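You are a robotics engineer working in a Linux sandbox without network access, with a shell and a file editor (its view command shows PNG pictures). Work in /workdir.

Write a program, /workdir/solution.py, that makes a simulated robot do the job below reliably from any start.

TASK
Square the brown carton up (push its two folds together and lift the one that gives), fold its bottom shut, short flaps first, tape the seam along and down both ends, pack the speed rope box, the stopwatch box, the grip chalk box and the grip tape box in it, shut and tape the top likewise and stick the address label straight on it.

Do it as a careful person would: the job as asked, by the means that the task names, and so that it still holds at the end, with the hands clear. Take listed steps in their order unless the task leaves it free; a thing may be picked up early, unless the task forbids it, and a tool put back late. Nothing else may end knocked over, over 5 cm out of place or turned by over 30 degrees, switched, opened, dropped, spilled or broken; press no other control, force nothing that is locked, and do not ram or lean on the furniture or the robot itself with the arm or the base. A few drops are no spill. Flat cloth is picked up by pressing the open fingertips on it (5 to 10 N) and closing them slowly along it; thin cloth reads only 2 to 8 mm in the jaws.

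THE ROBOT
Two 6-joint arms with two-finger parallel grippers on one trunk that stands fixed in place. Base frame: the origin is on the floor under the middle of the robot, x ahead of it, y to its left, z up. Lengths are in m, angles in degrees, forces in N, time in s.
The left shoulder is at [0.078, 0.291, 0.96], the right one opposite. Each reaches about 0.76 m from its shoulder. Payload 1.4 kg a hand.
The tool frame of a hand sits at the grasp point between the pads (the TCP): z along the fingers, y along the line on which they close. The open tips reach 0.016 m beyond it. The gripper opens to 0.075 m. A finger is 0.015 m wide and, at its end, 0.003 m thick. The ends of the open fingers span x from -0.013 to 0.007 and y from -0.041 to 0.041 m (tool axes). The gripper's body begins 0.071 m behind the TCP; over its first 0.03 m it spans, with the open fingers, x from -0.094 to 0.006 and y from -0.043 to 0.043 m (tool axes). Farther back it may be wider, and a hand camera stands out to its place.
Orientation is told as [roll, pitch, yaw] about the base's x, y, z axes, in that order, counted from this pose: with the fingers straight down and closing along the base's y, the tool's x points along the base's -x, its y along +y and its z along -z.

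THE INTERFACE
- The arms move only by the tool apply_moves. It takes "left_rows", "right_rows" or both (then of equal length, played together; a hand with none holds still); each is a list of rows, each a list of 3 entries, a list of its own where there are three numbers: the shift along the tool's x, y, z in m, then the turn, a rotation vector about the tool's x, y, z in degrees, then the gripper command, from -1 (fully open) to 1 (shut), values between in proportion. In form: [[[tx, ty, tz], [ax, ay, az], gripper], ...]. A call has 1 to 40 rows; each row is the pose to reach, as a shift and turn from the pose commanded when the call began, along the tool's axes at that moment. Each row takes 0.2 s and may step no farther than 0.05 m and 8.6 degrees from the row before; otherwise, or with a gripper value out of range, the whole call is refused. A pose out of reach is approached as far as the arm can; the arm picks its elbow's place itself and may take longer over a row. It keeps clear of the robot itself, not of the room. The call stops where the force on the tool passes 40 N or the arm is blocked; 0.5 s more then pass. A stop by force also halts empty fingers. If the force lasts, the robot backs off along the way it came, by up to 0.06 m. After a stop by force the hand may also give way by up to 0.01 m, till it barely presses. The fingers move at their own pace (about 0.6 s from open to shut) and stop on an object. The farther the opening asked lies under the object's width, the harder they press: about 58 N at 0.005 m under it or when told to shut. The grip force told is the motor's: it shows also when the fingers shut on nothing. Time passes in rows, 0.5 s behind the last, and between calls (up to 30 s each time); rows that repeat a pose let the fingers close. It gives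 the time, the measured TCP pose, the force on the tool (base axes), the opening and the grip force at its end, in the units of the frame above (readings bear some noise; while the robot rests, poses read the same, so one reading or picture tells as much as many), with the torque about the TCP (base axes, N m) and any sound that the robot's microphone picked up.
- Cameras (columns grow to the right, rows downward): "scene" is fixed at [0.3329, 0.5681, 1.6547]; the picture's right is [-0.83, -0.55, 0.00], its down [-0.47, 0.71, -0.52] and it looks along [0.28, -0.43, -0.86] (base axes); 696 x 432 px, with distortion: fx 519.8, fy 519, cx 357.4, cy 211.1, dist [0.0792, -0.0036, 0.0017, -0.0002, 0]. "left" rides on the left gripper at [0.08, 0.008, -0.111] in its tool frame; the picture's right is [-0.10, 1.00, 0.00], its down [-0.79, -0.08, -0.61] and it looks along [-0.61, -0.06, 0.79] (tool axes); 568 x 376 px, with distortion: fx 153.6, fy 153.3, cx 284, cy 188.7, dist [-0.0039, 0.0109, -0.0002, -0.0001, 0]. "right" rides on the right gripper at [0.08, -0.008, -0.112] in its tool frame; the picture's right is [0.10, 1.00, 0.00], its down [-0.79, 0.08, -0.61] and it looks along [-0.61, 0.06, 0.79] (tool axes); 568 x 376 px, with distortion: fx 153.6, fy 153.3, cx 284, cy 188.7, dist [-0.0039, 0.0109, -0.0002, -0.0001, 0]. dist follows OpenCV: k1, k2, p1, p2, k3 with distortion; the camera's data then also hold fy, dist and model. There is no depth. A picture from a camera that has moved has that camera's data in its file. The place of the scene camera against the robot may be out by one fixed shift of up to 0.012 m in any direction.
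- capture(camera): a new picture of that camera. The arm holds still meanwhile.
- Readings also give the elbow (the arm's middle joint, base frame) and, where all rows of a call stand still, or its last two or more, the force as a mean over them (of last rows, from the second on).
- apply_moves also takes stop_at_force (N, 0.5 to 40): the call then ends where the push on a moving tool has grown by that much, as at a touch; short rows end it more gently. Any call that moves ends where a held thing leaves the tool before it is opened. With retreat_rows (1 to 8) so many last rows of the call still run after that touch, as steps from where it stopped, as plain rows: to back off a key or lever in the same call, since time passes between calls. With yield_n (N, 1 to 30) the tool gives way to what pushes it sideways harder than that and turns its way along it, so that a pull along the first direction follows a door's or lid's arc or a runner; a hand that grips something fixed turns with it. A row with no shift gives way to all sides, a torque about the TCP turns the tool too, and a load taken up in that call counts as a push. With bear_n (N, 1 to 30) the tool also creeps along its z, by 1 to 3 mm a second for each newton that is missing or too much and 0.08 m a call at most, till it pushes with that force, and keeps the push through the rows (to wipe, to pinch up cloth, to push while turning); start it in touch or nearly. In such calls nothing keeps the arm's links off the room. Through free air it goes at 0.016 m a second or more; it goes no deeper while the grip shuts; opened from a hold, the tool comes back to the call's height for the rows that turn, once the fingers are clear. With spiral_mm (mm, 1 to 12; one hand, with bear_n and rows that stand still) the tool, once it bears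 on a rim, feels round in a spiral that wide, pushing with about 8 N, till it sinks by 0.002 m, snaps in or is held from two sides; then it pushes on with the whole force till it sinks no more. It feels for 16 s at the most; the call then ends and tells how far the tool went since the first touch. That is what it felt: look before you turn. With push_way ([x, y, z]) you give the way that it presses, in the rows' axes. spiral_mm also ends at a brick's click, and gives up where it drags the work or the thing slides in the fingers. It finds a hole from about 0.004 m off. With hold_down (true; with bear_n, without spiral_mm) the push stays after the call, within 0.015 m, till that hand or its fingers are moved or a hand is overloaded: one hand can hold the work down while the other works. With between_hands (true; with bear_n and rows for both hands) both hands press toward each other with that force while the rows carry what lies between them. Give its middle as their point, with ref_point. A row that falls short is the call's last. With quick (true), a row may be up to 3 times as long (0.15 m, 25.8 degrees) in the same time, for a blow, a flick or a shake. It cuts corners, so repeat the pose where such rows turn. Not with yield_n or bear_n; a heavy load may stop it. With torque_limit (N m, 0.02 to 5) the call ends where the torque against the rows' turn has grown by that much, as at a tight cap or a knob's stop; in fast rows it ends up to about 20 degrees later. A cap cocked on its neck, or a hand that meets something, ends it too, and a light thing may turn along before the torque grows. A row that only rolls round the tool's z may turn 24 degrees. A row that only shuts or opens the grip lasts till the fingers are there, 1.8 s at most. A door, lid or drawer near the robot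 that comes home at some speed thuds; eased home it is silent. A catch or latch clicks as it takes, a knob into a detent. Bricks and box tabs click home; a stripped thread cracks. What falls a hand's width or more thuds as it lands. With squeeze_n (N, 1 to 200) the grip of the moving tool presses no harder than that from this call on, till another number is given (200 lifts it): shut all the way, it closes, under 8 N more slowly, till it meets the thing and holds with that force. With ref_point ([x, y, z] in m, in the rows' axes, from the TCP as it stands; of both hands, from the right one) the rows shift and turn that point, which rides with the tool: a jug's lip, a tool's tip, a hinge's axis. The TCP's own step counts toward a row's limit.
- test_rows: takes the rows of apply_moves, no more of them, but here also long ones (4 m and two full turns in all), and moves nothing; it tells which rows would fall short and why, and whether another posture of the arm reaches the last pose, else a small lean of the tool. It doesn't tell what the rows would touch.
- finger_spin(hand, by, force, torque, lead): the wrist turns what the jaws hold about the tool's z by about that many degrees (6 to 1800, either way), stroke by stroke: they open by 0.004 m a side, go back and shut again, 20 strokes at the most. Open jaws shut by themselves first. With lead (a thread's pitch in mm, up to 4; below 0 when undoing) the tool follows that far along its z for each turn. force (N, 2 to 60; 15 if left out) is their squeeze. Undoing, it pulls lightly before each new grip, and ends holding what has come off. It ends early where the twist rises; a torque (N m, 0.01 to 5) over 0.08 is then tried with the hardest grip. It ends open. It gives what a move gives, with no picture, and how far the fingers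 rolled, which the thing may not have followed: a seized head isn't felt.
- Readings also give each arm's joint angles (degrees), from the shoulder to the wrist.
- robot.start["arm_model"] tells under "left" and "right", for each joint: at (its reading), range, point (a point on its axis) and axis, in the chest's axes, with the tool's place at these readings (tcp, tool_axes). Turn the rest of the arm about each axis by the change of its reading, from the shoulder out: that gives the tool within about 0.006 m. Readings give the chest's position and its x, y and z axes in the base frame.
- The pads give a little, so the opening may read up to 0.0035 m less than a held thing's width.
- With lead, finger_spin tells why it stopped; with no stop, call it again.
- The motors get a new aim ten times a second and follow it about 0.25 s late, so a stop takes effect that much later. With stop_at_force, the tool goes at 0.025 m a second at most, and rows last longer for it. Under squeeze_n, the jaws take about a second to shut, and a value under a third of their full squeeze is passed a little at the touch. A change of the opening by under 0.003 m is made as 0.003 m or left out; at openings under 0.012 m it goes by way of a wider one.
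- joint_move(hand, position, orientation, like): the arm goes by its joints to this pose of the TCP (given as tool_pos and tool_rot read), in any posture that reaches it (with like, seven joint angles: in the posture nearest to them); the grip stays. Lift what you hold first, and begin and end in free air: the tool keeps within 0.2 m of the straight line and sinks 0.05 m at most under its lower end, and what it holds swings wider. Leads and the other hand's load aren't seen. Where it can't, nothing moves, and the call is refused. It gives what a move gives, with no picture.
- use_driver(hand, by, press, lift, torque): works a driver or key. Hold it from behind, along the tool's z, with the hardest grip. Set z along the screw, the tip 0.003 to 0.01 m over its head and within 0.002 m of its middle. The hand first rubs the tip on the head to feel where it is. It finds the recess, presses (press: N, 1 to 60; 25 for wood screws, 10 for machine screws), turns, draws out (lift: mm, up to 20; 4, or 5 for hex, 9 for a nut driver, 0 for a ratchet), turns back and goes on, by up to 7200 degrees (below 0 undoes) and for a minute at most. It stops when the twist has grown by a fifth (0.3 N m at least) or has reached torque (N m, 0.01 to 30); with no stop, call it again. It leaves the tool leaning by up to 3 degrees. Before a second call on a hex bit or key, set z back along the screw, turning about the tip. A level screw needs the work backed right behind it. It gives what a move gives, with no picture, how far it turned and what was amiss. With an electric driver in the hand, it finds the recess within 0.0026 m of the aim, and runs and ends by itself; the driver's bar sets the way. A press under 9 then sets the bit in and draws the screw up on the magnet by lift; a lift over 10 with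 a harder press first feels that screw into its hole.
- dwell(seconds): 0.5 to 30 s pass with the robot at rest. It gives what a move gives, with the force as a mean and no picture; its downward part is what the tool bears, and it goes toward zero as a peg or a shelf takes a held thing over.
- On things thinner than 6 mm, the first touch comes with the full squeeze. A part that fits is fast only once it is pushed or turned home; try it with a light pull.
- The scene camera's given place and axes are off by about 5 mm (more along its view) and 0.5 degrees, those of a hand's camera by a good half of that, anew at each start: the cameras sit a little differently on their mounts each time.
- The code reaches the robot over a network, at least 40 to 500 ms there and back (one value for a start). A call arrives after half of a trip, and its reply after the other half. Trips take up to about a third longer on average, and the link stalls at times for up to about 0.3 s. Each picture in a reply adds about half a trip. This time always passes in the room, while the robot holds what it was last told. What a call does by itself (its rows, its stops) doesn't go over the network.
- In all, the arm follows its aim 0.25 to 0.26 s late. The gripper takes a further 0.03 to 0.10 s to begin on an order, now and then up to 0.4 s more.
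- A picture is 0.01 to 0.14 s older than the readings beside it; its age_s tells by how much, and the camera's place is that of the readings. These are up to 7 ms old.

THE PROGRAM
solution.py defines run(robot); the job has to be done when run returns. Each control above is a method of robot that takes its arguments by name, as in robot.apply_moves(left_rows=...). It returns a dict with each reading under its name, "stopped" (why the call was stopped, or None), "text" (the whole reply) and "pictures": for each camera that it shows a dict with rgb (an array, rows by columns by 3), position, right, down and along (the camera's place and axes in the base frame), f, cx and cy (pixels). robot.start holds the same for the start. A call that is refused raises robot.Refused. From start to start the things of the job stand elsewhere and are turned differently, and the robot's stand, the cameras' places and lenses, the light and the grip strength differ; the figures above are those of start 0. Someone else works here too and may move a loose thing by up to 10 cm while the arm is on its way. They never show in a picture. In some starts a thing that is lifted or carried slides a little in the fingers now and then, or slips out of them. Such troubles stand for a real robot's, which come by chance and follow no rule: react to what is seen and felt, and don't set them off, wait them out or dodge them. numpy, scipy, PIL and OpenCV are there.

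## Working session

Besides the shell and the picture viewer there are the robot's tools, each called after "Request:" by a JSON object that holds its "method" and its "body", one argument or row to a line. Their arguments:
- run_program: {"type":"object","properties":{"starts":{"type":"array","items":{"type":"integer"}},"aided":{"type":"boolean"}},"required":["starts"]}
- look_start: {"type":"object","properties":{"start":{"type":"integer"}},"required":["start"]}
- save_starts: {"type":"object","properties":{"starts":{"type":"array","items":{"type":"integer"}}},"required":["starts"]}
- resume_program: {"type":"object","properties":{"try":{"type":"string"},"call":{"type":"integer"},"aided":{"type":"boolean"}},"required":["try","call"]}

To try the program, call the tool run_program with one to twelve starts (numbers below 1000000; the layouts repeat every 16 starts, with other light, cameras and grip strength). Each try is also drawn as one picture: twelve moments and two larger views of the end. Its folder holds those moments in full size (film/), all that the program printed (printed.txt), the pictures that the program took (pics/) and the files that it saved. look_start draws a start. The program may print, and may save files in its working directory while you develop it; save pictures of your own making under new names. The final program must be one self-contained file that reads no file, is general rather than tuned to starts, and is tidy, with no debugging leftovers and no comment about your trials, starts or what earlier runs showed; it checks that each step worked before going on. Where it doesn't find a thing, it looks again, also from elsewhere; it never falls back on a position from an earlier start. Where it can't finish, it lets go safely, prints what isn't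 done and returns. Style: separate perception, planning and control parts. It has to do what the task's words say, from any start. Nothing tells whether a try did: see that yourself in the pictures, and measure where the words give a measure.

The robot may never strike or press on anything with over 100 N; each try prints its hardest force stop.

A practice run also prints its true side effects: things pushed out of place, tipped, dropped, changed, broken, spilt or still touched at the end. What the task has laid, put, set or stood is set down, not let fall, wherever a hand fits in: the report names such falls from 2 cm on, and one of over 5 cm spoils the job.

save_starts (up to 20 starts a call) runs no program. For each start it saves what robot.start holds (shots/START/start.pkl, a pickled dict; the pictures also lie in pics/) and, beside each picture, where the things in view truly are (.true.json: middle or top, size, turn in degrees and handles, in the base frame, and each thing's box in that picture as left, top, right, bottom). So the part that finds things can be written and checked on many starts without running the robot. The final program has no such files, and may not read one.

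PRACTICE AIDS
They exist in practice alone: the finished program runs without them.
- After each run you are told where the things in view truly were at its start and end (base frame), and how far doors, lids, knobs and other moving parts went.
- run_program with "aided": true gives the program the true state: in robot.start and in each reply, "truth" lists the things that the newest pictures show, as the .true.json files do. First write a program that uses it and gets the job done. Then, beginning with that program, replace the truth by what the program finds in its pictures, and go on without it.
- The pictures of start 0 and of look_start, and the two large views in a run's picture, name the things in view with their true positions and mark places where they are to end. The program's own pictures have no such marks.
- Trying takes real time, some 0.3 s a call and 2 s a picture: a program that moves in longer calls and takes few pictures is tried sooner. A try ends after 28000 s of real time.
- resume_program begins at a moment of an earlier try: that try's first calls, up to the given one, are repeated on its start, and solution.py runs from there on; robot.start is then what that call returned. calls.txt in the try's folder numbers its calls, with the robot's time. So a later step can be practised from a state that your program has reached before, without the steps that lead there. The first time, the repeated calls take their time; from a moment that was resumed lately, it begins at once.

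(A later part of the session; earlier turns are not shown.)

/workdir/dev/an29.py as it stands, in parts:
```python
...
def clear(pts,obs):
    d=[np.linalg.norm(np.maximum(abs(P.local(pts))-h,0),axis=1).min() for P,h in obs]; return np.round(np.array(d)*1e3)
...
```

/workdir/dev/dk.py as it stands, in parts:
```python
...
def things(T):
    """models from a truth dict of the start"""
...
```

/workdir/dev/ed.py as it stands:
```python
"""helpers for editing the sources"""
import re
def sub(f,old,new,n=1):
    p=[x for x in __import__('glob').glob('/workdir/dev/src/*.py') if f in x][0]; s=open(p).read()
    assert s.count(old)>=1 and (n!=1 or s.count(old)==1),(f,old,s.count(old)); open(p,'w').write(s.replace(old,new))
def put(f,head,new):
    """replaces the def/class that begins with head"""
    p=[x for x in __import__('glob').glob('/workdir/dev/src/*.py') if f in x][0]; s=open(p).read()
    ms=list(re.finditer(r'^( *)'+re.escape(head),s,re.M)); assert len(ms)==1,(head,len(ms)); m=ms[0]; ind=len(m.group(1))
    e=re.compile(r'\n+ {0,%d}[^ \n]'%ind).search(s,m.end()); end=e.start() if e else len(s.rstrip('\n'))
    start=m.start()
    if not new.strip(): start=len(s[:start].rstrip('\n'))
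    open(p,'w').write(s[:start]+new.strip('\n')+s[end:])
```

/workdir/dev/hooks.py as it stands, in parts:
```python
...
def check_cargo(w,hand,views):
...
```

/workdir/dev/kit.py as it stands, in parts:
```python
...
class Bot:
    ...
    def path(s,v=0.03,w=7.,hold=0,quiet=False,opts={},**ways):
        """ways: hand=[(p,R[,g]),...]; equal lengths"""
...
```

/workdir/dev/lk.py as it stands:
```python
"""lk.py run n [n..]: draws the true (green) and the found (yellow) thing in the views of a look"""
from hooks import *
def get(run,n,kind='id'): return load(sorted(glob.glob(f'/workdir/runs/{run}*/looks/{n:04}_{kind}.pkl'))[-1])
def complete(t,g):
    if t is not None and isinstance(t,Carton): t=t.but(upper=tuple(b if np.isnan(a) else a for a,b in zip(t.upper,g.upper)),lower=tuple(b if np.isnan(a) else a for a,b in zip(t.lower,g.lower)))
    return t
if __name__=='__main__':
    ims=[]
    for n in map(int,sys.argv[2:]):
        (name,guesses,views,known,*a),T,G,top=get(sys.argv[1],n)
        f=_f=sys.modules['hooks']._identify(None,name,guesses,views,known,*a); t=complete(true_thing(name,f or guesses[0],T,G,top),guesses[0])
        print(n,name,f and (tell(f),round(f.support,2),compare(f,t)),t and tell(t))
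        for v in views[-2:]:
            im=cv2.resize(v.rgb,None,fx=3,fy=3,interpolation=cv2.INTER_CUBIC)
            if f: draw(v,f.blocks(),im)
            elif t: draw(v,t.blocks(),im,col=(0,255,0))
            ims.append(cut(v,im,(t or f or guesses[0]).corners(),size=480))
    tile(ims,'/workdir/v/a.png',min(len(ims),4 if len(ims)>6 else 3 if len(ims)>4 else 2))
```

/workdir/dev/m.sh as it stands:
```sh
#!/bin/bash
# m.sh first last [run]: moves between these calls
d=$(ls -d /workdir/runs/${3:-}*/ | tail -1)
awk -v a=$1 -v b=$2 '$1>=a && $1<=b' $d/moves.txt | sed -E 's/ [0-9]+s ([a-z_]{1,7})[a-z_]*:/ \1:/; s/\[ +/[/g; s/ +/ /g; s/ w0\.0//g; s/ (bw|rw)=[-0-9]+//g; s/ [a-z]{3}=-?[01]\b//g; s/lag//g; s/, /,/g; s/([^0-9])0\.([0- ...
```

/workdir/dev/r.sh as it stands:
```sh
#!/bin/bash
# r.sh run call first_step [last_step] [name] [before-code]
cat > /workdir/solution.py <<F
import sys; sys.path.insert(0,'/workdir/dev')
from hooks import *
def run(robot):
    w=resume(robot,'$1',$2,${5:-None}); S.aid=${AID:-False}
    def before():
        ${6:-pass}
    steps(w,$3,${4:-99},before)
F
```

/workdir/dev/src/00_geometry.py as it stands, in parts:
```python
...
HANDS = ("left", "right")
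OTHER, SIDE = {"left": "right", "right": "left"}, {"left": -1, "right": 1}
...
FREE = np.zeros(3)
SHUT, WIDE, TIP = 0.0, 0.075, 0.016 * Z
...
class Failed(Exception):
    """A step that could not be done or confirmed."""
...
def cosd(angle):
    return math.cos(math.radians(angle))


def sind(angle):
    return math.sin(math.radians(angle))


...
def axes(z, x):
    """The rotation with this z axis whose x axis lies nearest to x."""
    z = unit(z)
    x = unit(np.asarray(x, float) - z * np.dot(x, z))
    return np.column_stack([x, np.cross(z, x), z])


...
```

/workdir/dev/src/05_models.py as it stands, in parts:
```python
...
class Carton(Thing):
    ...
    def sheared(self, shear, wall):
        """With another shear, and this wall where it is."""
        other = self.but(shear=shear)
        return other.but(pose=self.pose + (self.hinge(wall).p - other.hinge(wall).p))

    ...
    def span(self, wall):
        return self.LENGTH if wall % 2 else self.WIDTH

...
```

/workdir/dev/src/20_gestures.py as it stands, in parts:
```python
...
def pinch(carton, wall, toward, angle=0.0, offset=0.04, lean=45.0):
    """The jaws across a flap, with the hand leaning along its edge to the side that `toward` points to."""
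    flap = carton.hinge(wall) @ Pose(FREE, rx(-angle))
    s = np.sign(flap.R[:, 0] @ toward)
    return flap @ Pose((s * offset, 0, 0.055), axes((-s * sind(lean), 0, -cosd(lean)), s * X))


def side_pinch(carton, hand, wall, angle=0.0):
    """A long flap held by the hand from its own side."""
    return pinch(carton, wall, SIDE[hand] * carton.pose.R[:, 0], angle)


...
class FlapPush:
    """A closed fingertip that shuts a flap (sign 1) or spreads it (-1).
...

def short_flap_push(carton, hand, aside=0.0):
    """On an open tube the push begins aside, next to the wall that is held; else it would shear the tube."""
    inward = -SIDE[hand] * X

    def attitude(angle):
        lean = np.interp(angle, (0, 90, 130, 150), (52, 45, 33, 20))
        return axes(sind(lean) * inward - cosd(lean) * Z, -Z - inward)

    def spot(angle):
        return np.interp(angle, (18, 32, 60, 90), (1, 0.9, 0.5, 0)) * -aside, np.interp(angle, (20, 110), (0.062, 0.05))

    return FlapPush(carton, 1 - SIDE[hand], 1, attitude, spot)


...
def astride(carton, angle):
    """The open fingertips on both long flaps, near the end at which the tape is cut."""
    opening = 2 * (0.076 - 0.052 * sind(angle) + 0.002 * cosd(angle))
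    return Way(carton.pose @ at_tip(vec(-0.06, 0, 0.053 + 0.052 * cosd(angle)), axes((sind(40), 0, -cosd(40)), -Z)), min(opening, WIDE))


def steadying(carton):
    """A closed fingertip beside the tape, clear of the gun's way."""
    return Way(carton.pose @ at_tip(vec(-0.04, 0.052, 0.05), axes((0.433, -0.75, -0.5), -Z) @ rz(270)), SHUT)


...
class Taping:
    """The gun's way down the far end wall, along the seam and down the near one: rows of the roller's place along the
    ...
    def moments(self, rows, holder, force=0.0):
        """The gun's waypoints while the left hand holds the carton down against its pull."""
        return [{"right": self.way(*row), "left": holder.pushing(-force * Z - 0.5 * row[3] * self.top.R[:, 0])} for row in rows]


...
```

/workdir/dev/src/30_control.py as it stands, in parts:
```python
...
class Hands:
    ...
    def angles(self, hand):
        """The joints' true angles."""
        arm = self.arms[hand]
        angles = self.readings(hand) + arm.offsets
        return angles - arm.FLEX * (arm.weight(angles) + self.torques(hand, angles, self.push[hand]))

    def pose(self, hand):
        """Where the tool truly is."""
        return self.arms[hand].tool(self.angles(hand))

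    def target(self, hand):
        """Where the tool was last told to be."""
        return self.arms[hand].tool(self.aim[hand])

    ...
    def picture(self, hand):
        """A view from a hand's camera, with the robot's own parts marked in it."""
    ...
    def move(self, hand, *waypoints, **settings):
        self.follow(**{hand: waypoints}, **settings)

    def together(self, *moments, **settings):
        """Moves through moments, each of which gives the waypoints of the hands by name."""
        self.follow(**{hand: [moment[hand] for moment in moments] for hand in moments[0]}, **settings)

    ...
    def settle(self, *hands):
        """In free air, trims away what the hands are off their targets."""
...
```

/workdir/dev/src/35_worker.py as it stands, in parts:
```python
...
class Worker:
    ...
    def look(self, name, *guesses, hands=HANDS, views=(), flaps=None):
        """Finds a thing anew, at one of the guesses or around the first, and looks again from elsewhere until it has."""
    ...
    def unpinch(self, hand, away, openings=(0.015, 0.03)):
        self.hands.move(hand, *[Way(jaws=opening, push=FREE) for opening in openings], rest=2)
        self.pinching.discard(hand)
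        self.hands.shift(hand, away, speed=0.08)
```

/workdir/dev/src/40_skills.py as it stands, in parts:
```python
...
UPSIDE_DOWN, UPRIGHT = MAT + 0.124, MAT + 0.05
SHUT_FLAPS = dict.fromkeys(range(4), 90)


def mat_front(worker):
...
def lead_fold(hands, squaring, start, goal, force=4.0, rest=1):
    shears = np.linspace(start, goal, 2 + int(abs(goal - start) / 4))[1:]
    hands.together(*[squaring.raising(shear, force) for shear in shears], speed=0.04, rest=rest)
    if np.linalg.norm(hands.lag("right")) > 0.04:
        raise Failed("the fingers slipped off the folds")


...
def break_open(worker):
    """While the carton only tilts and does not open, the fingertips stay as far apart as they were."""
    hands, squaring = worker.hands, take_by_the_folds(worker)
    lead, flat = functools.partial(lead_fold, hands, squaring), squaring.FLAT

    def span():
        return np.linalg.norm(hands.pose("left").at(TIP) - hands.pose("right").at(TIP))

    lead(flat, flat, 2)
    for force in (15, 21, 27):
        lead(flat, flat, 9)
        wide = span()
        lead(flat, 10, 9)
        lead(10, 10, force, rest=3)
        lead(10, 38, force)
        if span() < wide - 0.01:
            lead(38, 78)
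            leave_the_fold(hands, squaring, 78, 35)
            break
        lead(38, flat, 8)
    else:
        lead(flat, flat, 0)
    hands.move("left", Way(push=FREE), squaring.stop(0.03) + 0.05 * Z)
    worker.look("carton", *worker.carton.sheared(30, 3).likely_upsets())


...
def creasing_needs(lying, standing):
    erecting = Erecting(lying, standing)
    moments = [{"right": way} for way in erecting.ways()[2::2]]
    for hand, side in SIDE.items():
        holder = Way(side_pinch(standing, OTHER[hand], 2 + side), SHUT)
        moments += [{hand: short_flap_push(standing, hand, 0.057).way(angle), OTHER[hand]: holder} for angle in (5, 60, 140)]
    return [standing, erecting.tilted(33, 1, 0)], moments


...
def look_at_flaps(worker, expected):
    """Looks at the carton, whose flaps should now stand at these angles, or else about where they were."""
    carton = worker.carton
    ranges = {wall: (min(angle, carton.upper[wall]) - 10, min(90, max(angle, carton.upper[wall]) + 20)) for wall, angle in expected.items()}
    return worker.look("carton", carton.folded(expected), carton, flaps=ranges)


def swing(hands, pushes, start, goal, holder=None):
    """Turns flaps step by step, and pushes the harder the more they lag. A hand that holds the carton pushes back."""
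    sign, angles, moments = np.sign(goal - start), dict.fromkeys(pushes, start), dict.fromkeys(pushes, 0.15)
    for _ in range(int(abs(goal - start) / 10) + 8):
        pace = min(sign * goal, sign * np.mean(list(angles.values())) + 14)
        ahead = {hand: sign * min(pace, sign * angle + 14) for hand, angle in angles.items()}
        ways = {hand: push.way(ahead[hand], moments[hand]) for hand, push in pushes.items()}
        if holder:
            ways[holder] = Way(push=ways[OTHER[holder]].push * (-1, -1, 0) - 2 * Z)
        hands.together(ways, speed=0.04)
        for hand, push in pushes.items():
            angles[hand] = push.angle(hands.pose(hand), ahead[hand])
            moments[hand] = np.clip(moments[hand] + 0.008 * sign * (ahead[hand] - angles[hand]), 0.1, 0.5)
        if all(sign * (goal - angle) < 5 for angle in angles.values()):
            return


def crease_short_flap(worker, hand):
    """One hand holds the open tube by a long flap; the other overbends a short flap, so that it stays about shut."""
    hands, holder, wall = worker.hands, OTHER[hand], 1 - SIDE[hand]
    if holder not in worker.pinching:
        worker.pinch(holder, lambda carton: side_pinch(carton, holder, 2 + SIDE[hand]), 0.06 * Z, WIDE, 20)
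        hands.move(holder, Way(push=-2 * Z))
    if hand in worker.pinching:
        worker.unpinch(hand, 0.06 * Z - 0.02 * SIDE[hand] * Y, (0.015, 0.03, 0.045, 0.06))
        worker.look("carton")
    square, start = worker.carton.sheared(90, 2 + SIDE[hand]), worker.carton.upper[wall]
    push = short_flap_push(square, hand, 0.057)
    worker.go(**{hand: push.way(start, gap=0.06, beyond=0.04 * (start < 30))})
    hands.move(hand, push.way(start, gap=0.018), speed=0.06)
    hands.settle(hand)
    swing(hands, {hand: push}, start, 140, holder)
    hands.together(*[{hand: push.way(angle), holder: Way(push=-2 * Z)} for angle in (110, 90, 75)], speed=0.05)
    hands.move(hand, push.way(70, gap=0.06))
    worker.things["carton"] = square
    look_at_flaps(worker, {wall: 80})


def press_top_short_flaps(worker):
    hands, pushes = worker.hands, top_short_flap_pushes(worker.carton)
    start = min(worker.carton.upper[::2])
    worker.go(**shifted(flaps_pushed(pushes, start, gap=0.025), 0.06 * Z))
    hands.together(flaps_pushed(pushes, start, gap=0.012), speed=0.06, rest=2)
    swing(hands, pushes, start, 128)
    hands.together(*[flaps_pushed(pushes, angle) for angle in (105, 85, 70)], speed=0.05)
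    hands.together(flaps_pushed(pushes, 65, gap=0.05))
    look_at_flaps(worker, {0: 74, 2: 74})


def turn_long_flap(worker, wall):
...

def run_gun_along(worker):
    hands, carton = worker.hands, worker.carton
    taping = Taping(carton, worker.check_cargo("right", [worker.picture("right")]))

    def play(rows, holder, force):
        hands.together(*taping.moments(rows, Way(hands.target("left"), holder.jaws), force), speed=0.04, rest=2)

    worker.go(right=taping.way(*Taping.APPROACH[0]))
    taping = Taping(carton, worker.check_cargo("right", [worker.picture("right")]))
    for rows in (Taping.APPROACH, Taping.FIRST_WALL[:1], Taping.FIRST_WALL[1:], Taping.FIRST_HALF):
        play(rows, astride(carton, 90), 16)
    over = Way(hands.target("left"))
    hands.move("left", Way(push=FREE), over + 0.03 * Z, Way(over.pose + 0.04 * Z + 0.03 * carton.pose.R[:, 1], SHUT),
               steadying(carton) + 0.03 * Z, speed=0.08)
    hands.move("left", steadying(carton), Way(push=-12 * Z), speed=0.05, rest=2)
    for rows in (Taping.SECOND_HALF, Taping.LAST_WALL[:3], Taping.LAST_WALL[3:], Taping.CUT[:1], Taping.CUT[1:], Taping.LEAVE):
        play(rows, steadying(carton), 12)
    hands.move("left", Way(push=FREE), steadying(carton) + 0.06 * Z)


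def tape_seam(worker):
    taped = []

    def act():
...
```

```bash
cd /workdir/dev; python - <<'EOF'
from ed import *
sub('40_','''        lead(flat, flat, 9)
        wide = span()
''','''        lead(flat, flat, 9)
        squaring.floor -= (hands.lag("left") + hands.lag("right")) @ squaring.along / 2 * squaring.along
        lead(flat, flat, 9)
        wide = span()
''')
sub('40_','''hands.lag("right")) > 0.04:''','''hands.lag("right")) > 0.028:''')
put('20_','def short_flap_push','''
def short_flap_push(carton, hand, aside=0.0):
    inward = -SIDE[hand] * X

    def attitude(angle):
        lean = np.interp(angle, (0, 90, 130, 150), (52, 45, 33, 20))
        return axes(sind(lean) * inward - cosd(lean) * Z, -Z - inward)

    return FlapPush(carton, 1 - SIDE[hand], 1, attitude, lambda angle: (-aside, np.interp(angle, (20, 110), (0.062, 0.05))))
''')
sub('40_','''        moments += [{hand: short_flap_push(standing, hand, 0.057).way(angle), OTHER[hand]: holder} for angle in (5, 60, 140)]
''','''        moments += [{hand: short_flap_push(standing, hand, aside).way(angle), OTHER[hand]: holder}
                    for angle, aside in ((5, ASIDE), (45, ASIDE), (60, 0), (140, 0))]
''')
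sub('40_','''SHUT_FLAPS = dict.fromkeys(range(4), 90)
''','''SHUT_FLAPS = dict.fromkeys(range(4), 90)
ASIDE = 0.054
''')
put('40_','def crease_short_flap','''
def crease_short_flap(worker, hand):
    """One hand holds the open tube by a long flap; the other overbends a short flap, so that it stays about shut.

    Until a short flap stands between the long ones, a push at its middle would shear the tube: it begins next to the held wall."""
    hands, holder, wall = worker.hands, OTHER[hand], 1 - SIDE[hand]
    if holder not in worker.pinching:
        worker.pinch(holder, lambda carton: side_pinch(carton, holder, 2 + SIDE[hand]), 0.06 * Z, WIDE, 20)
        hands.move(holder, Way(push=-2 * Z))
    if hand in worker.pinching:
        worker.unpinch(hand, 0.06 * Z - 0.02 * SIDE[hand] * Y, (0.015, 0.03, 0.045, 0.06))
        worker.look("carton")
    square, start, aside = worker.carton.sheared(90, 2 + SIDE[hand]), worker.carton.upper[wall], max(worker.carton.upper[::2]) < 25
    first, push = short_flap_push(square, hand, ASIDE * aside), short_flap_push(square, hand)

    def ease_off(path, *angles):
        hands.together(*[{hand: path.way(angle), holder: Way(push=-2 * Z)} for angle in angles], speed=0.05)

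    worker.go(**{hand: first.way(start, gap=0.06, beyond=0.04 * (start < 30))})
    hands.move(hand, first.way(start, gap=0.018), speed=0.06)
    hands.settle(hand)
    if aside:
        swing(hands, {hand: first}, start, 50, holder)
        start = 26
        ease_off(first, 35, start)
        hands.move(hand, first.way(start, gap=0.012), push.way(start, gap=0.012), speed=0.06, rest=2)
    swing(hands, {hand: push}, start, 140, holder)
    ease_off(push, 110, 90, 75)
    hands.move(hand, push.way(70, gap=0.06))
    worker.things["carton"] = square
    look_at_flaps(worker, {wall: 80})
''')
sub('40_','''        if all(sign * (goal - angle) < 5 for angle in angles.values()):
            return
''','''        if all(sign * (goal - angle) < 5 for angle in angles.values()) or max(np.linalg.norm(hands.lag(hand)) for hand in pushes) > 0.03:
            return
''')
put('40_','def run_gun_along','''
def run_gun_along(worker):
    hands, carton = worker.hands, worker.carton

    def play(holder, force, *stages):
        """Returns how often the tape was heard to unroll."""
        hands.heard.clear()
        for rows in stages:
            hands.together(*taping.moments(rows, Way(hands.target("left"), holder.jaws), force), speed=0.04, rest=2)
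        return hands.heard.count("rip")

    worker.go(right=Taping(carton, worker.cargo["right"].grasp).way(*Taping.APPROACH[0]))
    taping = Taping(carton, worker.check_cargo("right", [worker.picture(hand) for hand in HANDS]))
    if not play(astride(carton, 90), 16, Taping.APPROACH, Taping.FIRST_WALL[:1], Taping.FIRST_WALL[1:]):
        raise Failed("the tape did not stick")
    play(astride(carton, 90), 16, Taping.FIRST_HALF)
    over = Way(hands.target("left"))
    hands.move("left", Way(push=FREE), over + 0.03 * Z, Way(over.pose + 0.04 * Z + 0.03 * carton.pose.R[:, 1], SHUT),
               steadying(carton) + 0.03 * Z, speed=0.08)
    hands.move("left", steadying(carton), Way(push=-12 * Z), speed=0.05, rest=2)
    play(steadying(carton), 12, Taping.SECOND_HALF, Taping.LAST_WALL[:3], Taping.LAST_WALL[3:], Taping.CUT[:1], Taping.CUT[1:], Taping.LEAVE)
    hands.move("left", Way(push=FREE), steadying(carton) + 0.06 * Z)
''')
EOF
grep -n "__sub__\|__add__\|__isub__" src/00_geometry.py; AID=True ./r.sh 092 344 4 6; sed -n '/^class Carton/,/^class [A-Z]/p' src/05_models.py | head -120
```

```text
99:    def __add__(self, shift):
102:    def __sub__(self, shift):
class Carton(Thing):
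    """The carton, seen from the middle of its walls: x along the long walls, z toward the end that is worked on.

    Walls and flaps count 0 (+x, short), 1 (+y, long), 2 (-x, short), 3 (-y, long). `shear` is the angle between the
    walls (90: square); a flap's angle is 0 in line with its wall and 90 when shut."""

    LENGTH, WIDTH, FLAP, BOARD = 0.202, 0.152, 0.075, 0.0037
    HINGE = (0.044, 0.048, 0.044, 0.048)
    WEIGHT = 0.9

    def __init__(self, pose, shear=90.0, upper=(0, 0, 0, 0), lower=(0, 0, 0, 0)):
        super().__init__(pose)
        self.shear, self.upper, self.lower = shear, tuple(upper), tuple(lower)

    @classmethod
    def lying(cls, x, y, yaw, shear):
        """The carton on its long wall, with the flaps of the bottom toward its frame's -y."""
        return cls(Pose((x, y, MAT + 0.002 + cls.WIDTH / 2 * sind(shear)), rz(yaw) @ rx(90)), shear)

    def hinge(self, wall):
        """The frame of an upper flap's hinge: x along it, y inward, z up the wall."""
        across = vec(cosd(self.shear), sind(self.shear), 0)
        middle = [X * self.LENGTH, across * self.WIDTH, -X * self.LENGTH, -across * self.WIDTH][wall] / 2
        return self.pose @ Pose(middle + Z * self.HINGE[wall], rz([self.shear, 180, 180 + self.shear, 0][wall]))

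    def sheared(self, shear, wall):
        """With another shear, and this wall where it is."""
        other = self.but(shear=shear)
        return other.but(pose=self.pose + (self.hinge(wall).p - other.hinge(wall).p))

    def folded(self, angles):
        """With the upper flaps that are named by their walls at these angles."""
        return self.but(upper=tuple(angles.get(wall, angle) for wall, angle in enumerate(self.upper)))

    @property
    def heading(self):
        """The yaw of its long walls, unless it lies on one of them."""
        return atand(-self.pose.R[0, 1], self.pose.R[1, 1])

    def stands(self):
        return self.pose.R[2, 2] > 0.9

    def loose_flaps(self):
        """The ranges in which the upper flaps may be found."""
        return dict.fromkeys(range(4), (-70, 90)) if self.stands() else {}

    def likely_upsets(self):
        """Itself, and how it may lie after a mishap."""
        if abs(self.pose.R[2, 1]) > 0.9:
            return [self] + [self.sheared(shear, 3) for shear in (3.4, 25, 40, 55, 70, 82)]
        return [self]

    def footing(self):
        return np.vstack([wall.corners() for wall in self.blocks()[:4]])

    def span(self, wall):
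        return self.LENGTH if wall % 2 else self.WIDTH

    def flap(self, wall, angle, end=1):
        turned = Pose(Z * self.HINGE[wall] * (end - 1), ry(90 - 90 * end) @ rx(-angle))
        return Block(self.hinge(wall) @ turned @ Pose(Z * self.FLAP / 2), (self.span(wall) - 0.008, self.BOARD, self.FLAP), "card")

    def blocks(self):
        walls = [Block(self.hinge(k) @ Pose(-Z * self.HINGE[k]), (self.span(k), self.BOARD, 2 * self.HINGE[k]), "card")
                 for k in range(4)]
        return (walls + [self.flap(k, angle) for k, angle in enumerate(self.upper)]
                + [self.flap(k, angle, -1) for k, angle in enumerate(self.lower)])


TRUNK = Block(Pose((0, 0, 0.75)), (0.2, 0.53, 0.16))
FINGER_BALLS = np.array([(0, 0.001, 0.012, 0.005), (-0.004, 0.003, 0.0, 0.009), (-0.01, 0.005, -0.018, 0.013),
                         (-0.008, 0.009, -0.04, 0.014), (-0.03, 0.009, -0.04, 0.014), (-0.01, 0.013, -0.062, 0.015),
                         (-0.052, 0.013, -0.062, 0.015)])
BODY_BALLS = np.array([(x, y, -0.087, 0.018) for x in (-0.08, -0.044, -0.01) for y in (-0.043, -0.014, 0.014, 0.043)]
                      + [(0.085, y, -0.122, 0.026) for y in (-0.008, 0.008)]
                      + [(-0.044, 0, -0.125, 0.034), (-0.08, 0, -0.165, 0.032), (0.035, 0, -0.125, 0.015)])


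def placed(balls, pose):
    """Balls are rows of x, y, z and radius."""
    return np.column_stack([pose.at(balls[:, :3]), balls[:, 3]])


def arm_balls(arm, angles, opening):
    """Balls that cover the fingers, the hand, the forearm and (the last five) the upper arm."""
    (shoulder, elbow, wrist, cuff), tool = arm.chain(angles)
    finger, steps = FINGER_BALLS + (0, opening / 2, 0, 0), np.linspace(0, 1, 6)[:, None]
    links = np.vstack([cuff, (cuff + wrist) / 2, wrist + steps * (elbow - wrist), elbow + steps[1:] * (shoulder - elbow)])
    return np.vstack([placed(np.vstack([finger, finger * (1, -1, 1, 1), BODY_BALLS]), tool),
                      np.column_stack([links, [0.042] * 8 + [0.05] * 5])])


def thing_balls(thing):
    """Balls that about cover a thing."""
    rows = []
    for block in thing.hull():
        radius = max(block.half.min(), 0.012)
        points = block.inner_points(1.5 * radius)
        rows.append(np.column_stack([points, np.full(len(points), radius if block.half.min() > 0.005 else 0.005)]))
    return np.vstack(rows)
```

Request:
{"method": "resume_program", "body": {
  "try": "092_start3",
  "call": 344,
  "aided": true
}}

```text
start 3: the program ran to its end; ended at 1571 s after 312 calls; force stops 0; side effects: none; picture: runs/093_start3/film.png
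truly, at the start (base frame, m): brown carton middle [0.482, -0.024, 0.724], turned -102.0 degrees; speed rope box middle [0.516, 0.324, 0.738], turned 65.0 degrees; brown carton inside top [0.441, -0.016, 0.8], turned -102.0 degrees; stopwatch box middle [0.387, 0.178, 0.735], turned 100.0 degrees; grip chalk box middle [0.701, -0.032, 0.738], turned -16.0 degrees; grip tape box middle [0.638, 0.22, 0.737], turned 117.0 degrees; address label middle [0.746, -0.263, 0.795], turned -77.0 degrees; brown carton back bottom flap middle [0.367, -0.153, 0.733], turned to 0.0 degrees (shut 90.0, open 0.0); brown carton left bottom flap middle [0.406, 0.017, 0.73], turned to 0.0 degrees (shut 90.0, open 0.0); brown carton back wall middle [0.451, -0.171, 0.733], turned to 178.0 degrees (shut 90.0, open 0.0); brown carton front bottom flap middle [0.397, -0.007, 0.724], turned to 0.0 degrees (shut 90.0, open 0.0); brown carton left wall middle [0.487, 0.0, 0.73], turned to 2.0 degrees (shut 90.0, open 0.0); brown carton back top flap middle [0.536, -0.189, 0.733], turned to 0.0 degrees (shut 90.0, open 0.0); brown carton left top flap middle [0.568, -0.016, 0.73], turned to 0.0 degrees (shut 90.0, open 0.0); brown carton front top flap middle [0.567, -0.042, 0.724], turned to 0.0 degrees (shut 90.0, open 0.0); red tape gun middle [0.51, -0.42, 0.749], turned 1.0 degrees
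truly, at the end (base frame, m): brown carton middle [0.412, -0.256, 0.772], turned 180.0 degrees; speed rope box middle [0.399, -0.128, 0.747], turned 0.0 degrees; brown carton inside top [0.413, -0.179, 0.73], turned 180.0 degrees; stopwatch box middle [0.387, 0.178, 0.735], turned 100.0 degrees; grip chalk box middle [0.397, -0.048, 0.74], turned -2.0 degrees; grip tape box middle [0.638, 0.22, 0.737], turned 117.0 degrees; address label middle [0.746, -0.263, 0.795], turned -77.0 degrees; brown carton front top flap middle [0.412, -0.29, 0.837], turned to -63.1 degrees (shut 90.0, open 0.0); brown carton back top flap middle [0.412, -0.068, 0.837], turned to -63.9 degrees (shut 90.0, open 0.0); brown carton right top flap middle [0.31, -0.179, 0.854], turned to 0.1 degrees (shut 90.0, open 0.0); brown carton left top flap middle [0.514, -0.179, 0.854], turned to 0.0 degrees (shut 90.0, open 0.0); brown carton right wall middle [0.31, -0.179, 0.772], turned to 89.6 degrees (shut 90.0, open 0.0); brown carton back wall middle [0.412, -0.102, 0.772], turned to 90.4 degrees (shut 90.0, open 0.0); brown carton front bottom flap middle [0.412, -0.218, 0.724], turned to 90.1 degrees (shut 90.0, open 0.0); red tape gun middle [0.465, -0.414, 0.749], turned 57.0 degrees; brown carton right bottom flap middle [0.348, -0.179, 0.728], turned to 89.8 degrees (shut 90.0, open 0.0)
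truly, parts that move: brown carton back bottom flap turns from 90 (shut) to 0 (open) degrees: 0 at the start, 0 to 90.3 on the way, 90.1 at the end; brown carton left bottom flap turns from 90 (shut) to 0 (open) degrees: 0 at the start, 0 to 90 on the way, 89.8 at the end; brown carton back wall turns from 90 (shut) to 0 (open) degrees: 178 at the start, 90.4 to 178 on the way, 90.4 at the end; brown carton front bottom flap turns from 90 (shut) to 0 (open) degrees: 0 at the start, 0 to 90.3 on the way, 90.1 at the end; brown carton left wall turns from 90 (shut) to 0 (open) degrees: 2 at the start, 2 to 89.7 on the way, 89.6 at the end; brown carton back top flap turns from 90 (shut) to 0 (open) degrees: 0 at the start, -123 to 0.6 on the way, -63.9 at the end; brown carton left top flap turns from 90 (shut) to 0 (open) degrees: 0 at the start, 0 to 0 on the way, 0 at the end; brown carton front top flap turns from 90 (shut) to 0 (open) degrees: 0 at the start, -120.7 to 2.2 on the way, -63.1 at the end
While trying to pack the grip chalk box: the fingers did not get hold of the grip chalk box
While trying to pack the grip chalk box: the grip chalk box has been moved
While trying to bring the grip chalk box within reach: the grip chalk box is out of reach
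While trying to bring the grip chalk box within reach: the grip chalk box is out of reach
While trying to bring the grip chalk box within reach: the grip chalk box is out of reach
While trying to bring the grip chalk box within reach: the grip chalk box is out of reach
While trying to bring the grip chalk box within reach: the grip chalk box is out of reach
While trying to bring the grip chalk box within reach: the grip chalk box is out of reach
While trying to bring the grip chalk box within reach: the grip chalk box is out of reach
While trying to pack the grip chalk box: could not bring the grip chalk box within reach
While trying to bring the grip chalk box within reach: the grip chalk box is out of reach
While trying to bring the grip chalk box within reach: the grip chalk box is out of reach
While trying to bring the grip chalk box within reach: the grip chalk box is out of reach
While trying to bring the grip chalk box within reach: the grip chalk box is out of reach
While trying to bring the grip chalk box within reach: the grip chalk box is out of reach
While trying to bring the grip chalk box within reach: the grip chalk box is out of reach
While trying to bring the grip chalk box within reach: the grip chalk box is out of reach
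While trying to pack the grip chalk box: could not bring the grip chalk box within reach
STOPPED could not pack the grip chalk box
```

```bash
cd /workdir; cat runs/093*/trace.txt | cut -c1-165 | head -75
```

```text
344 836s turn_over
 344 836s slide_by_the_sides (0.450,-0.070,0.846) y-0 zz1.0 sh90 up[90 90 90 90]
    ~355 carton 2v (0.449,-0.071,0.846) y1 zz1.0 sh91 up[90 90 90 90] sup0.37 ERR -1,1,0 y0.2 t0 sh1 up[0 -0 0 -0] 0.4s 
 355 865s tumble_once
    ~365 carton 2v (0.459,-0.071,0.826) y-25 zz0.0 sh90 up[90 90 90 90] sup0.33 ERR -1,-1,1 y1.0 t0 sh1 up[0 -0 0 -0] 0.4s 
 365 894s tumble_once
    ~375 carton 2v (0.446,-0.070,0.772) y180 zz-1.0 sh88 up[90 90 90 90] sup0.38 ERR 0,-1,-0 y0.2 t0 sh-2 up[0 -0 0 -0] 0.4s 
 375 925s spread_long_flaps
    ~392 carton 2v (0.445,-0.069,0.772) y0 zz1.0 sh90 up[0 -68 0 -64] sup0.49 ERR -0,0,-0 y0.4 t0 sh-0 up[0 -4 -1 -1] 0.5s 
392 963s pack
 392 963s tow (0.420,-0.184,0.772) y0 zz1.0 sh90 up[0 -64 1 -63]
    ~405 carton 2v (0.420,-0.187,0.772) y0 zz1.0 sh90 up[0 -64 1 -63] sup0.38 ERR 2,-2,-0 y0.3 t0 sh-0 up[0 -0 1 0] 0.4s 
 405 1004s put_in speed rope box
  405 1004s hand_over speed rope box
   405 1004s ferry speed rope box (0.390,0.050,0.740) y0
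      ~407 speed rope box 1v (0.521,0.326,0.738) y65 sup0.53 ERR 1,0,0 y0.2 t0 0.1s 
      ~418 speed rope box 1v (0.389,0.051,0.740) y-1 sup0.52 ERR 0,1,0 y0.2 t0 0.1s 
    ~421 speed rope box 1v (0.390,0.049,0.740) y-1 sup0.38 ERR 2,-1,0 y-0.3 t0 0.1s 
    ~432 carton 2v (0.417,-0.182,0.772) y0 zz1.0 sh90 up[0 -64 0 -63] sup0.43 ERR -1,3,-0 y0.4 t0 sh-1 up[0 0 0 0] 0.3s 
    ~432 cargo speed rope box moved [-6. -0. -5.] [-0. -0.  0.] sup0.30 ERR(tool) [-2. -2.  2.] tilt 0 mine 0
  437 1090s shove_rope
 441 1106s put_in grip chalk box
  441 1106s hand_over grip chalk box
   441 1106s ferry grip chalk box (0.390,0.050,0.740) y0
      ~443 grip chalk box 1v (0.703,-0.029,0.738) y166 sup0.32 ERR -3,1,0 y2.0 t0 0.1s 
      ~454 grip chalk box 1v (0.598,0.037,0.740) y167 sup0.35 ERR -3,-3,0 y2.6 t0 0.1s 
   454 1138s ferry grip chalk box (0.390,0.050,0.740) y0
      ~457 grip chalk box 1v (0.600,0.041,0.740) y164 sup0.51 ERR -1,1,0 y0.2 t0 0.1s 
      ~469 grip chalk box 1v (0.395,0.049,0.740) y180 sup0.42 ERR -1,-2,0 y-0.4 t0 0.1s 
    ~472 grip chalk box 1v NOT FOUND 0.1s true (0.396,0.051,0.740) y0
  477 FAILED in put_in: the fingers did not get hold of the grip chalk box
   PRINT While trying to pack the grip chalk box: the fingers did not get hold of the grip chalk box
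 477 1202s recover
    ~485 carton 2v (0.419,-0.179,0.772) y-0 zz1.0 sh90 up[1 -62 -1 -65] sup0.43 ERR 1,-1,-0 y-0.1 t0 sh-0 up[1 2 -1 -2] 0.6s 
 485 1218s put_in grip chalk box
  485 1218s hand_over grip chalk box
    ~487 grip chalk box 1v (0.404,-0.039,0.740) y-2 sup0.33 ERR 1,8,0 y-0.1 t0 0.1s 
  487 FAILED in put_in: the grip chalk box has been moved
   PRINT While trying to pack the grip chalk box: the grip chalk box has been moved
 487 1225s recover
    ~496 carton 2v (0.419,-0.179,0.772) y0 zz1.0 sh90 up[0 -65 -1 -63] sup0.45 ERR 1,-1,-0 y0.2 t0 sh-1 up[0 -1 -1 -0] 0.6s 
 496 1243s put_in grip chalk box
  496 1243s hand_over grip chalk box
   496 1243s ferry grip chalk box (0.390,0.057,0.740) y0
    496 1243s drag_box grip chalk box
     496 FAILED in drag_box: the grip chalk box is out of reach
    496 FAILED in ferry: the grip chalk box is out of reach
   PRINT While trying to bring the grip chalk box within reach: the grip chalk box is out of reach
   496 1243s recover
      ~506 carton 2v (0.419,-0.177,0.772) y0 zz1.0 sh90 up[2 -67 -1 -64] sup0.40 ERR 1,1,-0 y0.3 t0 sh-1 up[2 -3 -1 -1] 0.7s 
   506 1265s ferry grip chalk box (0.390,0.057,0.740) y0
    506 1265s drag_box grip chalk box
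     506 FAILED in drag_box: the grip chalk box is out of reach
    506 FAILED in ferry: the grip chalk box is out of reach
   PRINT While trying to bring the grip chalk box within reach: the grip chalk box is out of reach
   506 1265s recover
      ~516 carton 2v (0.419,-0.178,0.772) y0 zz1.0 sh90 up[2 -65 -4 -62] sup0.43 ERR 1,-0,-0 y0.1 t0 sh-0 up[2 -1 -4 1] 0.7s 
   516 1285s ferry grip chalk box (0.390,0.057,0.740) y0
    516 1285s drag_box grip chalk box
     516 FAILED in drag_box: the grip chalk box is out of reach
    516 FAILED in ferry: the grip chalk box is out of reach
   PRINT While trying to bring the grip chalk box within reach: the grip chalk box is out of reach
   516 1285s recover
      ~526 carton 2v (0.419,-0.178,0.772) y0 zz1.0 sh90 up[3 -65 -1 -62] sup0.44 ERR 1,-0,-0 y0.0 t0 sh-0 up[3 -1 -1 1] 0.7s 
   526 1306s ferry grip chalk box (0.390,0.057,0.740) y0
    526 1306s drag_box grip chalk box
     526 FAILED in drag_box: the grip chalk box is out of reach
    526 FAILED in ferry: the grip chalk box is out of reach
   PRINT While trying to bring the grip chalk box within reach: the grip chalk box is out of reach
   526 1306s recover
      ~536 carton 2v (0.418,-0.178,0.772) y0 zz1.0 sh90 up[2 -65 -4 -63] sup0.44 ERR 0,-0,-0 y0.1 t0 sh-0 up[2 -1 -4 -0] 0.7s 
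   536 1326s ferry grip chalk box (0.390,0.057,0.740) y0
    536 1326s drag_box grip chalk box
     536 FAILED in drag_box: the grip chalk box is out of reach
    536 FAILED in ferry: the grip chalk box is out of reach
```

```bash
cd /workdir; dev/m.sh 462 480 093 | cut -c1-70; cd dev; python lk.py 093 469 472 487
```

```text
462 ferry:589 l [3 -3 1] F[-2 0 5] w73.8 | [.412,-.256,.772] y180 t90 
463 ferry:589 l [3 -3 1] F[-2 0 5] w51.0 | [.412,-.256,.772] y180 t90 
464 ferry:590 l [0 -1 2] F[0 0 1] w51.0 | [.412,-.256,.772] y180 t90 b
465 ferry:590 l [1 -1 1] F[0 0 1] w51.0 | [.412,-.256,.772] y180 t90 b
466 ferry:590 l [0 1 0] F[0 0 1] w51.0 | [.412,-.256,.772] y180 t90 bt
467 ferry:590 l [1 0 1] F[-1 0 1] w74.1 | [.412,-.256,.772] y180 t90 b
468 ferry:590 l [3 -2 4] F[0 0 2] w74.1 | [.412,-.256,.772] y180 t90 b
470 put_in:625 l [3 -2 0] F[0 0 0] w74.1 | [.412,-.256,.772] y180 t90 
471 put_in:625 r [5 3 3] F[0 0 3] w75.0 | [.412,-.256,.772] y180 t90 b
473 put_in:625 r [3 -1 1] F[0 0 0] w75.0 | [.412,-.256,.772] y180 t90 
474 put_in:625 r [1 0 2] F[0 0 1] w75.0 | [.412,-.256,.772] y180 t90 b
475 put_in:625 r [0 -1 1] F[0 0 0] w75.0 | [.412,-.256,.772] y180 t90 
476 put_in:625 r [2 1 4] F[0 0 1] w75.0 | [.412,-.256,.772] y180 t90 b
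477 put_in:625 r [4 3 7] F[0 0 4] | [.412,-.256,.772] y180 t90 btf=-64
478 pack:679 l [2 -2 -2] F[0 0 -1] w74.1 | [.412,-.256,.772] y180 t90 
479 pack:679 l [2 -2 -3] F[0 0 -1] w74.1 | [.412,-.256,.772] y180 t90 
480 pack:679 r [4 3 8] F[0 0 4] | [.412,-.256,.772] y180 t90 btf=-64 l
469 grip chalk box ('(0.395,0.049,0.740) y180', np.float64(0.42), 'ERR -1,-2,0 y-0.4 t0') (0.396,0.051,0.740) y-180
472 grip chalk box None (0.396,0.051,0.740) y0
487 grip chalk box ('(0.404,-0.039,0.740) y-2', np.float64(0.33), 'ERR 1,8,0 y-0.1 t0') (0.403,-0.047,0.740) y-2
```

View /workdir/v/a.png

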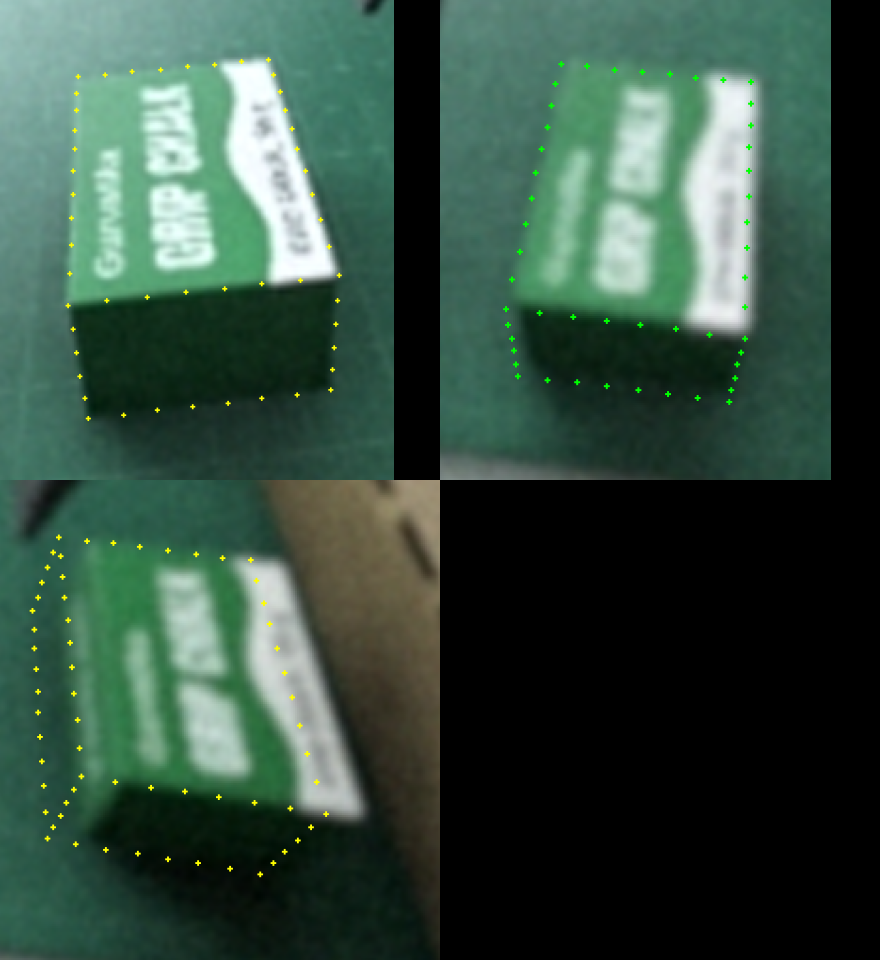

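```bash
cd /workdir; cat dev/src/25_planning.py
```

```text
# =====================================================================================
# Planning: places, grasps, viewpoints and routes
# =====================================================================================

HOME, PARK, HIGH = vec(5, 10, 85, 65, 90, 0), vec(-15, 10, 85, 65, 90, 0), vec(0, 5, 70, 60, 90, 0)
LOOKOUTS = [vec(*posture) for posture in itertools.product((-15, 0, 15, 30), (-10, 12, 35), (65, 85, 105), (25, 55, 80), (60, 90, 120), (0,))]
SIDE_ZONE = Block(Pose((0.5, -0.855, TABLE)), (1.0, 0.4, 0.15))
NOTHING = np.zeros((0, 4))


def clearance(balls, obstacles):
    return (obstacles.distances(balls[:, :3]) - balls[:, 3]).min(initial=1.0)


def apart(first, second):
    """The gap between two arms' balls. The robot keeps a wide berth about its upper arms."""
    radii = [balls[:, 3] + 0.04 * (np.arange(len(balls)) >= len(balls) - 5) for balls in (first, second)]
    return (np.linalg.norm(first[:, None, :3] - second[:, :3], axis=-1) - radii[0][:, None] - radii[1]).min()


class Limb:
    """An arm as it stands, with its jaws' opening and the balls, in the tool's frame, of what it carries."""

    def __init__(self, arm, angles, jaws, cargo=NOTHING):
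        self.arm, self.angles, self.jaws, self.cargo = arm, angles, jaws, cargo

    def at(self, angles):
        return Limb(self.arm, angles, self.jaws, self.cargo)

    def balls(self):
        return np.vstack([placed(self.cargo, self.arm.tool(self.angles)), arm_balls(self.arm, self.angles, self.jaws)])

    def ways_off(self):
        """Postures above this one."""
        tool = self.arm.tool(self.angles)
        shifts = (0.05 * Z, 0.12 * Z, 0.04 * Z - 0.06 * tool.R[:, 2])
        postures = [self.arm.solve(self.arm.eased(tool + shift)) for shift in shifts]
        return [posture for posture in postures if self.arm.margin(posture) > 0]


class Planner:
    """Plans among the things as they were last seen. An ease of 1 is comfortable, one of 0 only just possible."""

    def __init__(self, arms, things):
        self.arms, self.things = arms, things

    def others(self, *names):
        return [thing for name, thing in self.things.items() if thing and name not in names + ("mat",)]

    def obstacles(self, *without):
        return Blocks([SIDE_ZONE] + hulls(self.others(*without)))

    def table(self):
        return Blocks([Block(self.things["mat"].pose @ Pose((0.5 - MAT_SIZE[0] / 2, 0, -0.1)), (1, 2, 0.2))])

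    def overhang(self, thing):
        """What it counts against a place that the thing stands out over the table's front edge, or the carton over the mat."""
        local = self.things["mat"].pose.local(thing.footing())[:, :2]
        off_table, off_mat = (-local[:, 0] - MAT_SIZE[0] / 2).max(), (abs(local) - MAT_SIZE[:2] / 2).max()
        return max(0, off_table - 0.03) / 0.03 + np.clip(off_mat - 0.03, 0, 0.05) / 0.25 * isinstance(thing, Carton)

    def ease(self, name, shapes, moments, enough=-9.0):
        """The ease with which these shapes of a thing, and the hands at these moments, fit in; gives up under `enough`."""
        obstacles, table = self.obstacles(name), self.table()
        worst = min([1.0] + [clearance(thing_balls(shape), obstacles) / 0.012 for shape in shapes])
        for moment in moments:
            bodies = []
            for hand, way in moment.items():
                arm = self.arms[hand]
                pose = arm.eased(way.pose, 8) if way.loose else way.pose
                angles = arm.solve(pose)
                worst = min(worst, arm.margin(angles) / 8, 1 - pose.gap(way.pose)[1] / 40)
                if worst < enough or angles is None:
                    return worst
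                bodies.append(arm_balls(arm, angles, WIDE if way.jaws is None else way.jaws))
                worst = min(worst, clearance(bodies[-1], obstacles) / 0.012, clearance(bodies[-1][2 * len(FINGER_BALLS):], table) / 0.012)
            if len(bodies) == 2:
                worst = min(worst, apart(*bodies) / 0.012)
        return worst

    def merit(self, name, thing, needs, enough=-9.0):
        """How good the thing's place is for needs(thing), which gives shapes and moments."""
        overhang = self.overhang(thing)
        return -9.0 if 1 - overhang < enough else self.ease(name, *needs(thing), enough + overhang) - overhang

    def station(self, name, wish, needs, turns=(0,), reach=0.12):
        """The thing at the best place near the wished one."""
        steps = np.arange(-reach, reach + 1e-6, 0.015)
        best, best_score = wish, -9.0
        for cost, *change in sorted((math.hypot(x, y) / 0.3 + abs(turn) / 70, x, y, turn) for x in steps for y in steps for turn in turns):
            if 1 - cost < best_score:
                break
            score = self.merit(name, wish.varied(*change), needs, best_score + cost) - cost
            if score > best_score:
                best, best_score = wish.varied(*change), score
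        return best

    def glide(self, name, thing, goal, *hindrances):
        """Poses by which a thing slides to its goal without touching the others, and the clearance that it keeps."""
        obstacles = Blocks([SIDE_ZONE] + hulls(self.others(name) + list(hindrances)))
        balls = placed(thing_balls(thing), thing.pose.inverse())
        wanted = min(0.012, *(clearance(placed(balls, pose), obstacles) - 0.002 for pose in (thing.pose, goal.pose)))

        def room(path):
            poses = [a.blend(b, t) for a, b in zip([thing.pose] + path, path) for t in np.linspace(0.1, 1, 10)]
            return min(wanted, *(clearance(placed(balls, pose), obstacles) for pose in poses))

        detours = sorted(itertools.product((-0.1, -0.05, 0, 0.05), (-0.1, -0.05, 0, 0.05, 0.1), (0.1, 0.5, 0.9)), key=lambda d: math.hypot(*d[:2]))
        halfway = (thing.pose.p + goal.pose.p) / 2
        path = [goal.pose]
        if room(path) < wanted:
            path = max([path] + [[Pose(halfway + (x, y, 0), thing.pose.blend(goal.pose, t).R), goal.pose] for x, y, t in detours], key=room)
        return path, room(path)

    def box_holds(self, name):
        """The ways to take hold of a box where it lies, best first: score, hand and grasp."""
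        box, holds = self.things[name], []
        for cost, grasp, opening in box_holds(box):
            if holds and 1 - cost < holds[0][0] - 0.4:
                break
            for hand in HANDS:
                way = Way(box.pose @ grasp, opening)
                score = self.ease(name, [], [{hand: way}], enough=0.2)
                if score > 0.2:
                    holds = sorted(holds + [(score - cost, hand, Way(grasp, opening))], key=lambda hold: -hold[0])
        return holds

    def route(self, limb, goal, other):
        """The postures by which an arm gets to its goal, and by how much it keeps more than the wanted clearance."""
        obstacles, table, beside, arm = self.obstacles(), self.table(), other.balls(), limb.arm

        def room(angles):
            balls = limb.at(angles).balls()
            return min(clearance(balls, obstacles), clearance(balls, table), apart(balls, beside) + 0.005, (arm.margin(angles) + 3) / 100)

        ends = [(arm.tool(angles).p, room(angles) - 0.004) for angles in (limb.angles, goal)]

        @functools.cache
        def slack(a, b):
            postures = np.linspace(nodes[a], nodes[b], 2 + int(abs(nodes[a] - nodes[b]).max() / 3))[1:]
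            return min(room(q) - min(0.025, *(least + 0.1 * np.linalg.norm(arm.tool(q).p - p) for p, least in ends)) for q in postures)

        nodes, stages = [limb.angles, goal], []
        for postures in (limb.ways_off(), [HOME, PARK, HIGH], limb.at(goal).ways_off()):
            stages.append([()] + [(len(nodes) + k,) for k in range(len(postures))])
            nodes += postures
        paths = sorted(((0, *sum(vias, ()), 1) for vias in itertools.product(*stages)),
                       key=lambda path: sum(abs(nodes[a] - nodes[b]) @ (2, 2, 1.5, 1, 1, 0.5) + 5 for a, b in zip(path, path[1:])))
        best = None
        for path in paths:
            least = min(slack(a, b) for a, b in zip(path, path[1:]))
            if best is None or least > best[1]:
                best = [nodes[k] for k in path[1:]], least
            if least >= 0:
                break
        return best

    def routes(self, limbs, goals):
        """The hands' routes in the order in which they are best taken, and their least slack."""
        best = None
        for order in itertools.permutations(goals):
            now, plan, least = dict(limbs), [], 1.0
            for hand in order:
                postures, slack = self.route(now[hand], goals[hand], now[OTHER[hand]])
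                now[hand], least = now[hand].at(goals[hand]), min(least, slack)
                plan.append((hand, postures))
            if best is None or least > best[1]:
                best = plan, least
            if least >= 0:
                break
        return best

    def lookout(self, limb, other, lens, points, hiding, seen_from):
        """The posture that shows these points best, past the hiding blocks and from elsewhere than the places seen from."""
        arm, lens, beside, hiding = limb.arm, copy.copy(lens), other.balls(), Blocks(hiding)

        def worth(angles):
            lens.pose = arm.tool(angles) @ arm.mount
            rays = points - lens.pose.p
            distances = np.linalg.norm(rays, axis=1)
            rays, centres = rays / distances[:, None], beside[:, :3] - lens.pose.p
            along = rays @ centres.T
            behind_arm = ((centres ** 2).sum(1) - along ** 2 < beside[:, 3] ** 2) & (along > 0) & (along < distances[:, None])
            seen = lens.shows(points) & ~behind_arm.any(1) & (hiding.hits(lens.pose.p, rays).min(0, initial=9) > distances)
            novelty = min([1.0] + [np.linalg.norm(lens.pose.p - place) / 0.2 for place in seen_from])
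            return (seen * np.minimum(1, 0.25 / distances)).mean() * (0.2 + 0.8 * novelty) - abs(angles - limb.angles).max() / 600

        obstacles, table = self.obstacles(), self.table()
        for angles in sorted(LOOKOUTS + [limb.angles], key=worth, reverse=True):
            balls = limb.at(angles).balls()
            if angles is limb.angles or min(clearance(balls, obstacles), clearance(balls, table) - 0.03, apart(balls, beside),
                                            arm.margin(angles) / 200) > 0.04:
                return angles
```

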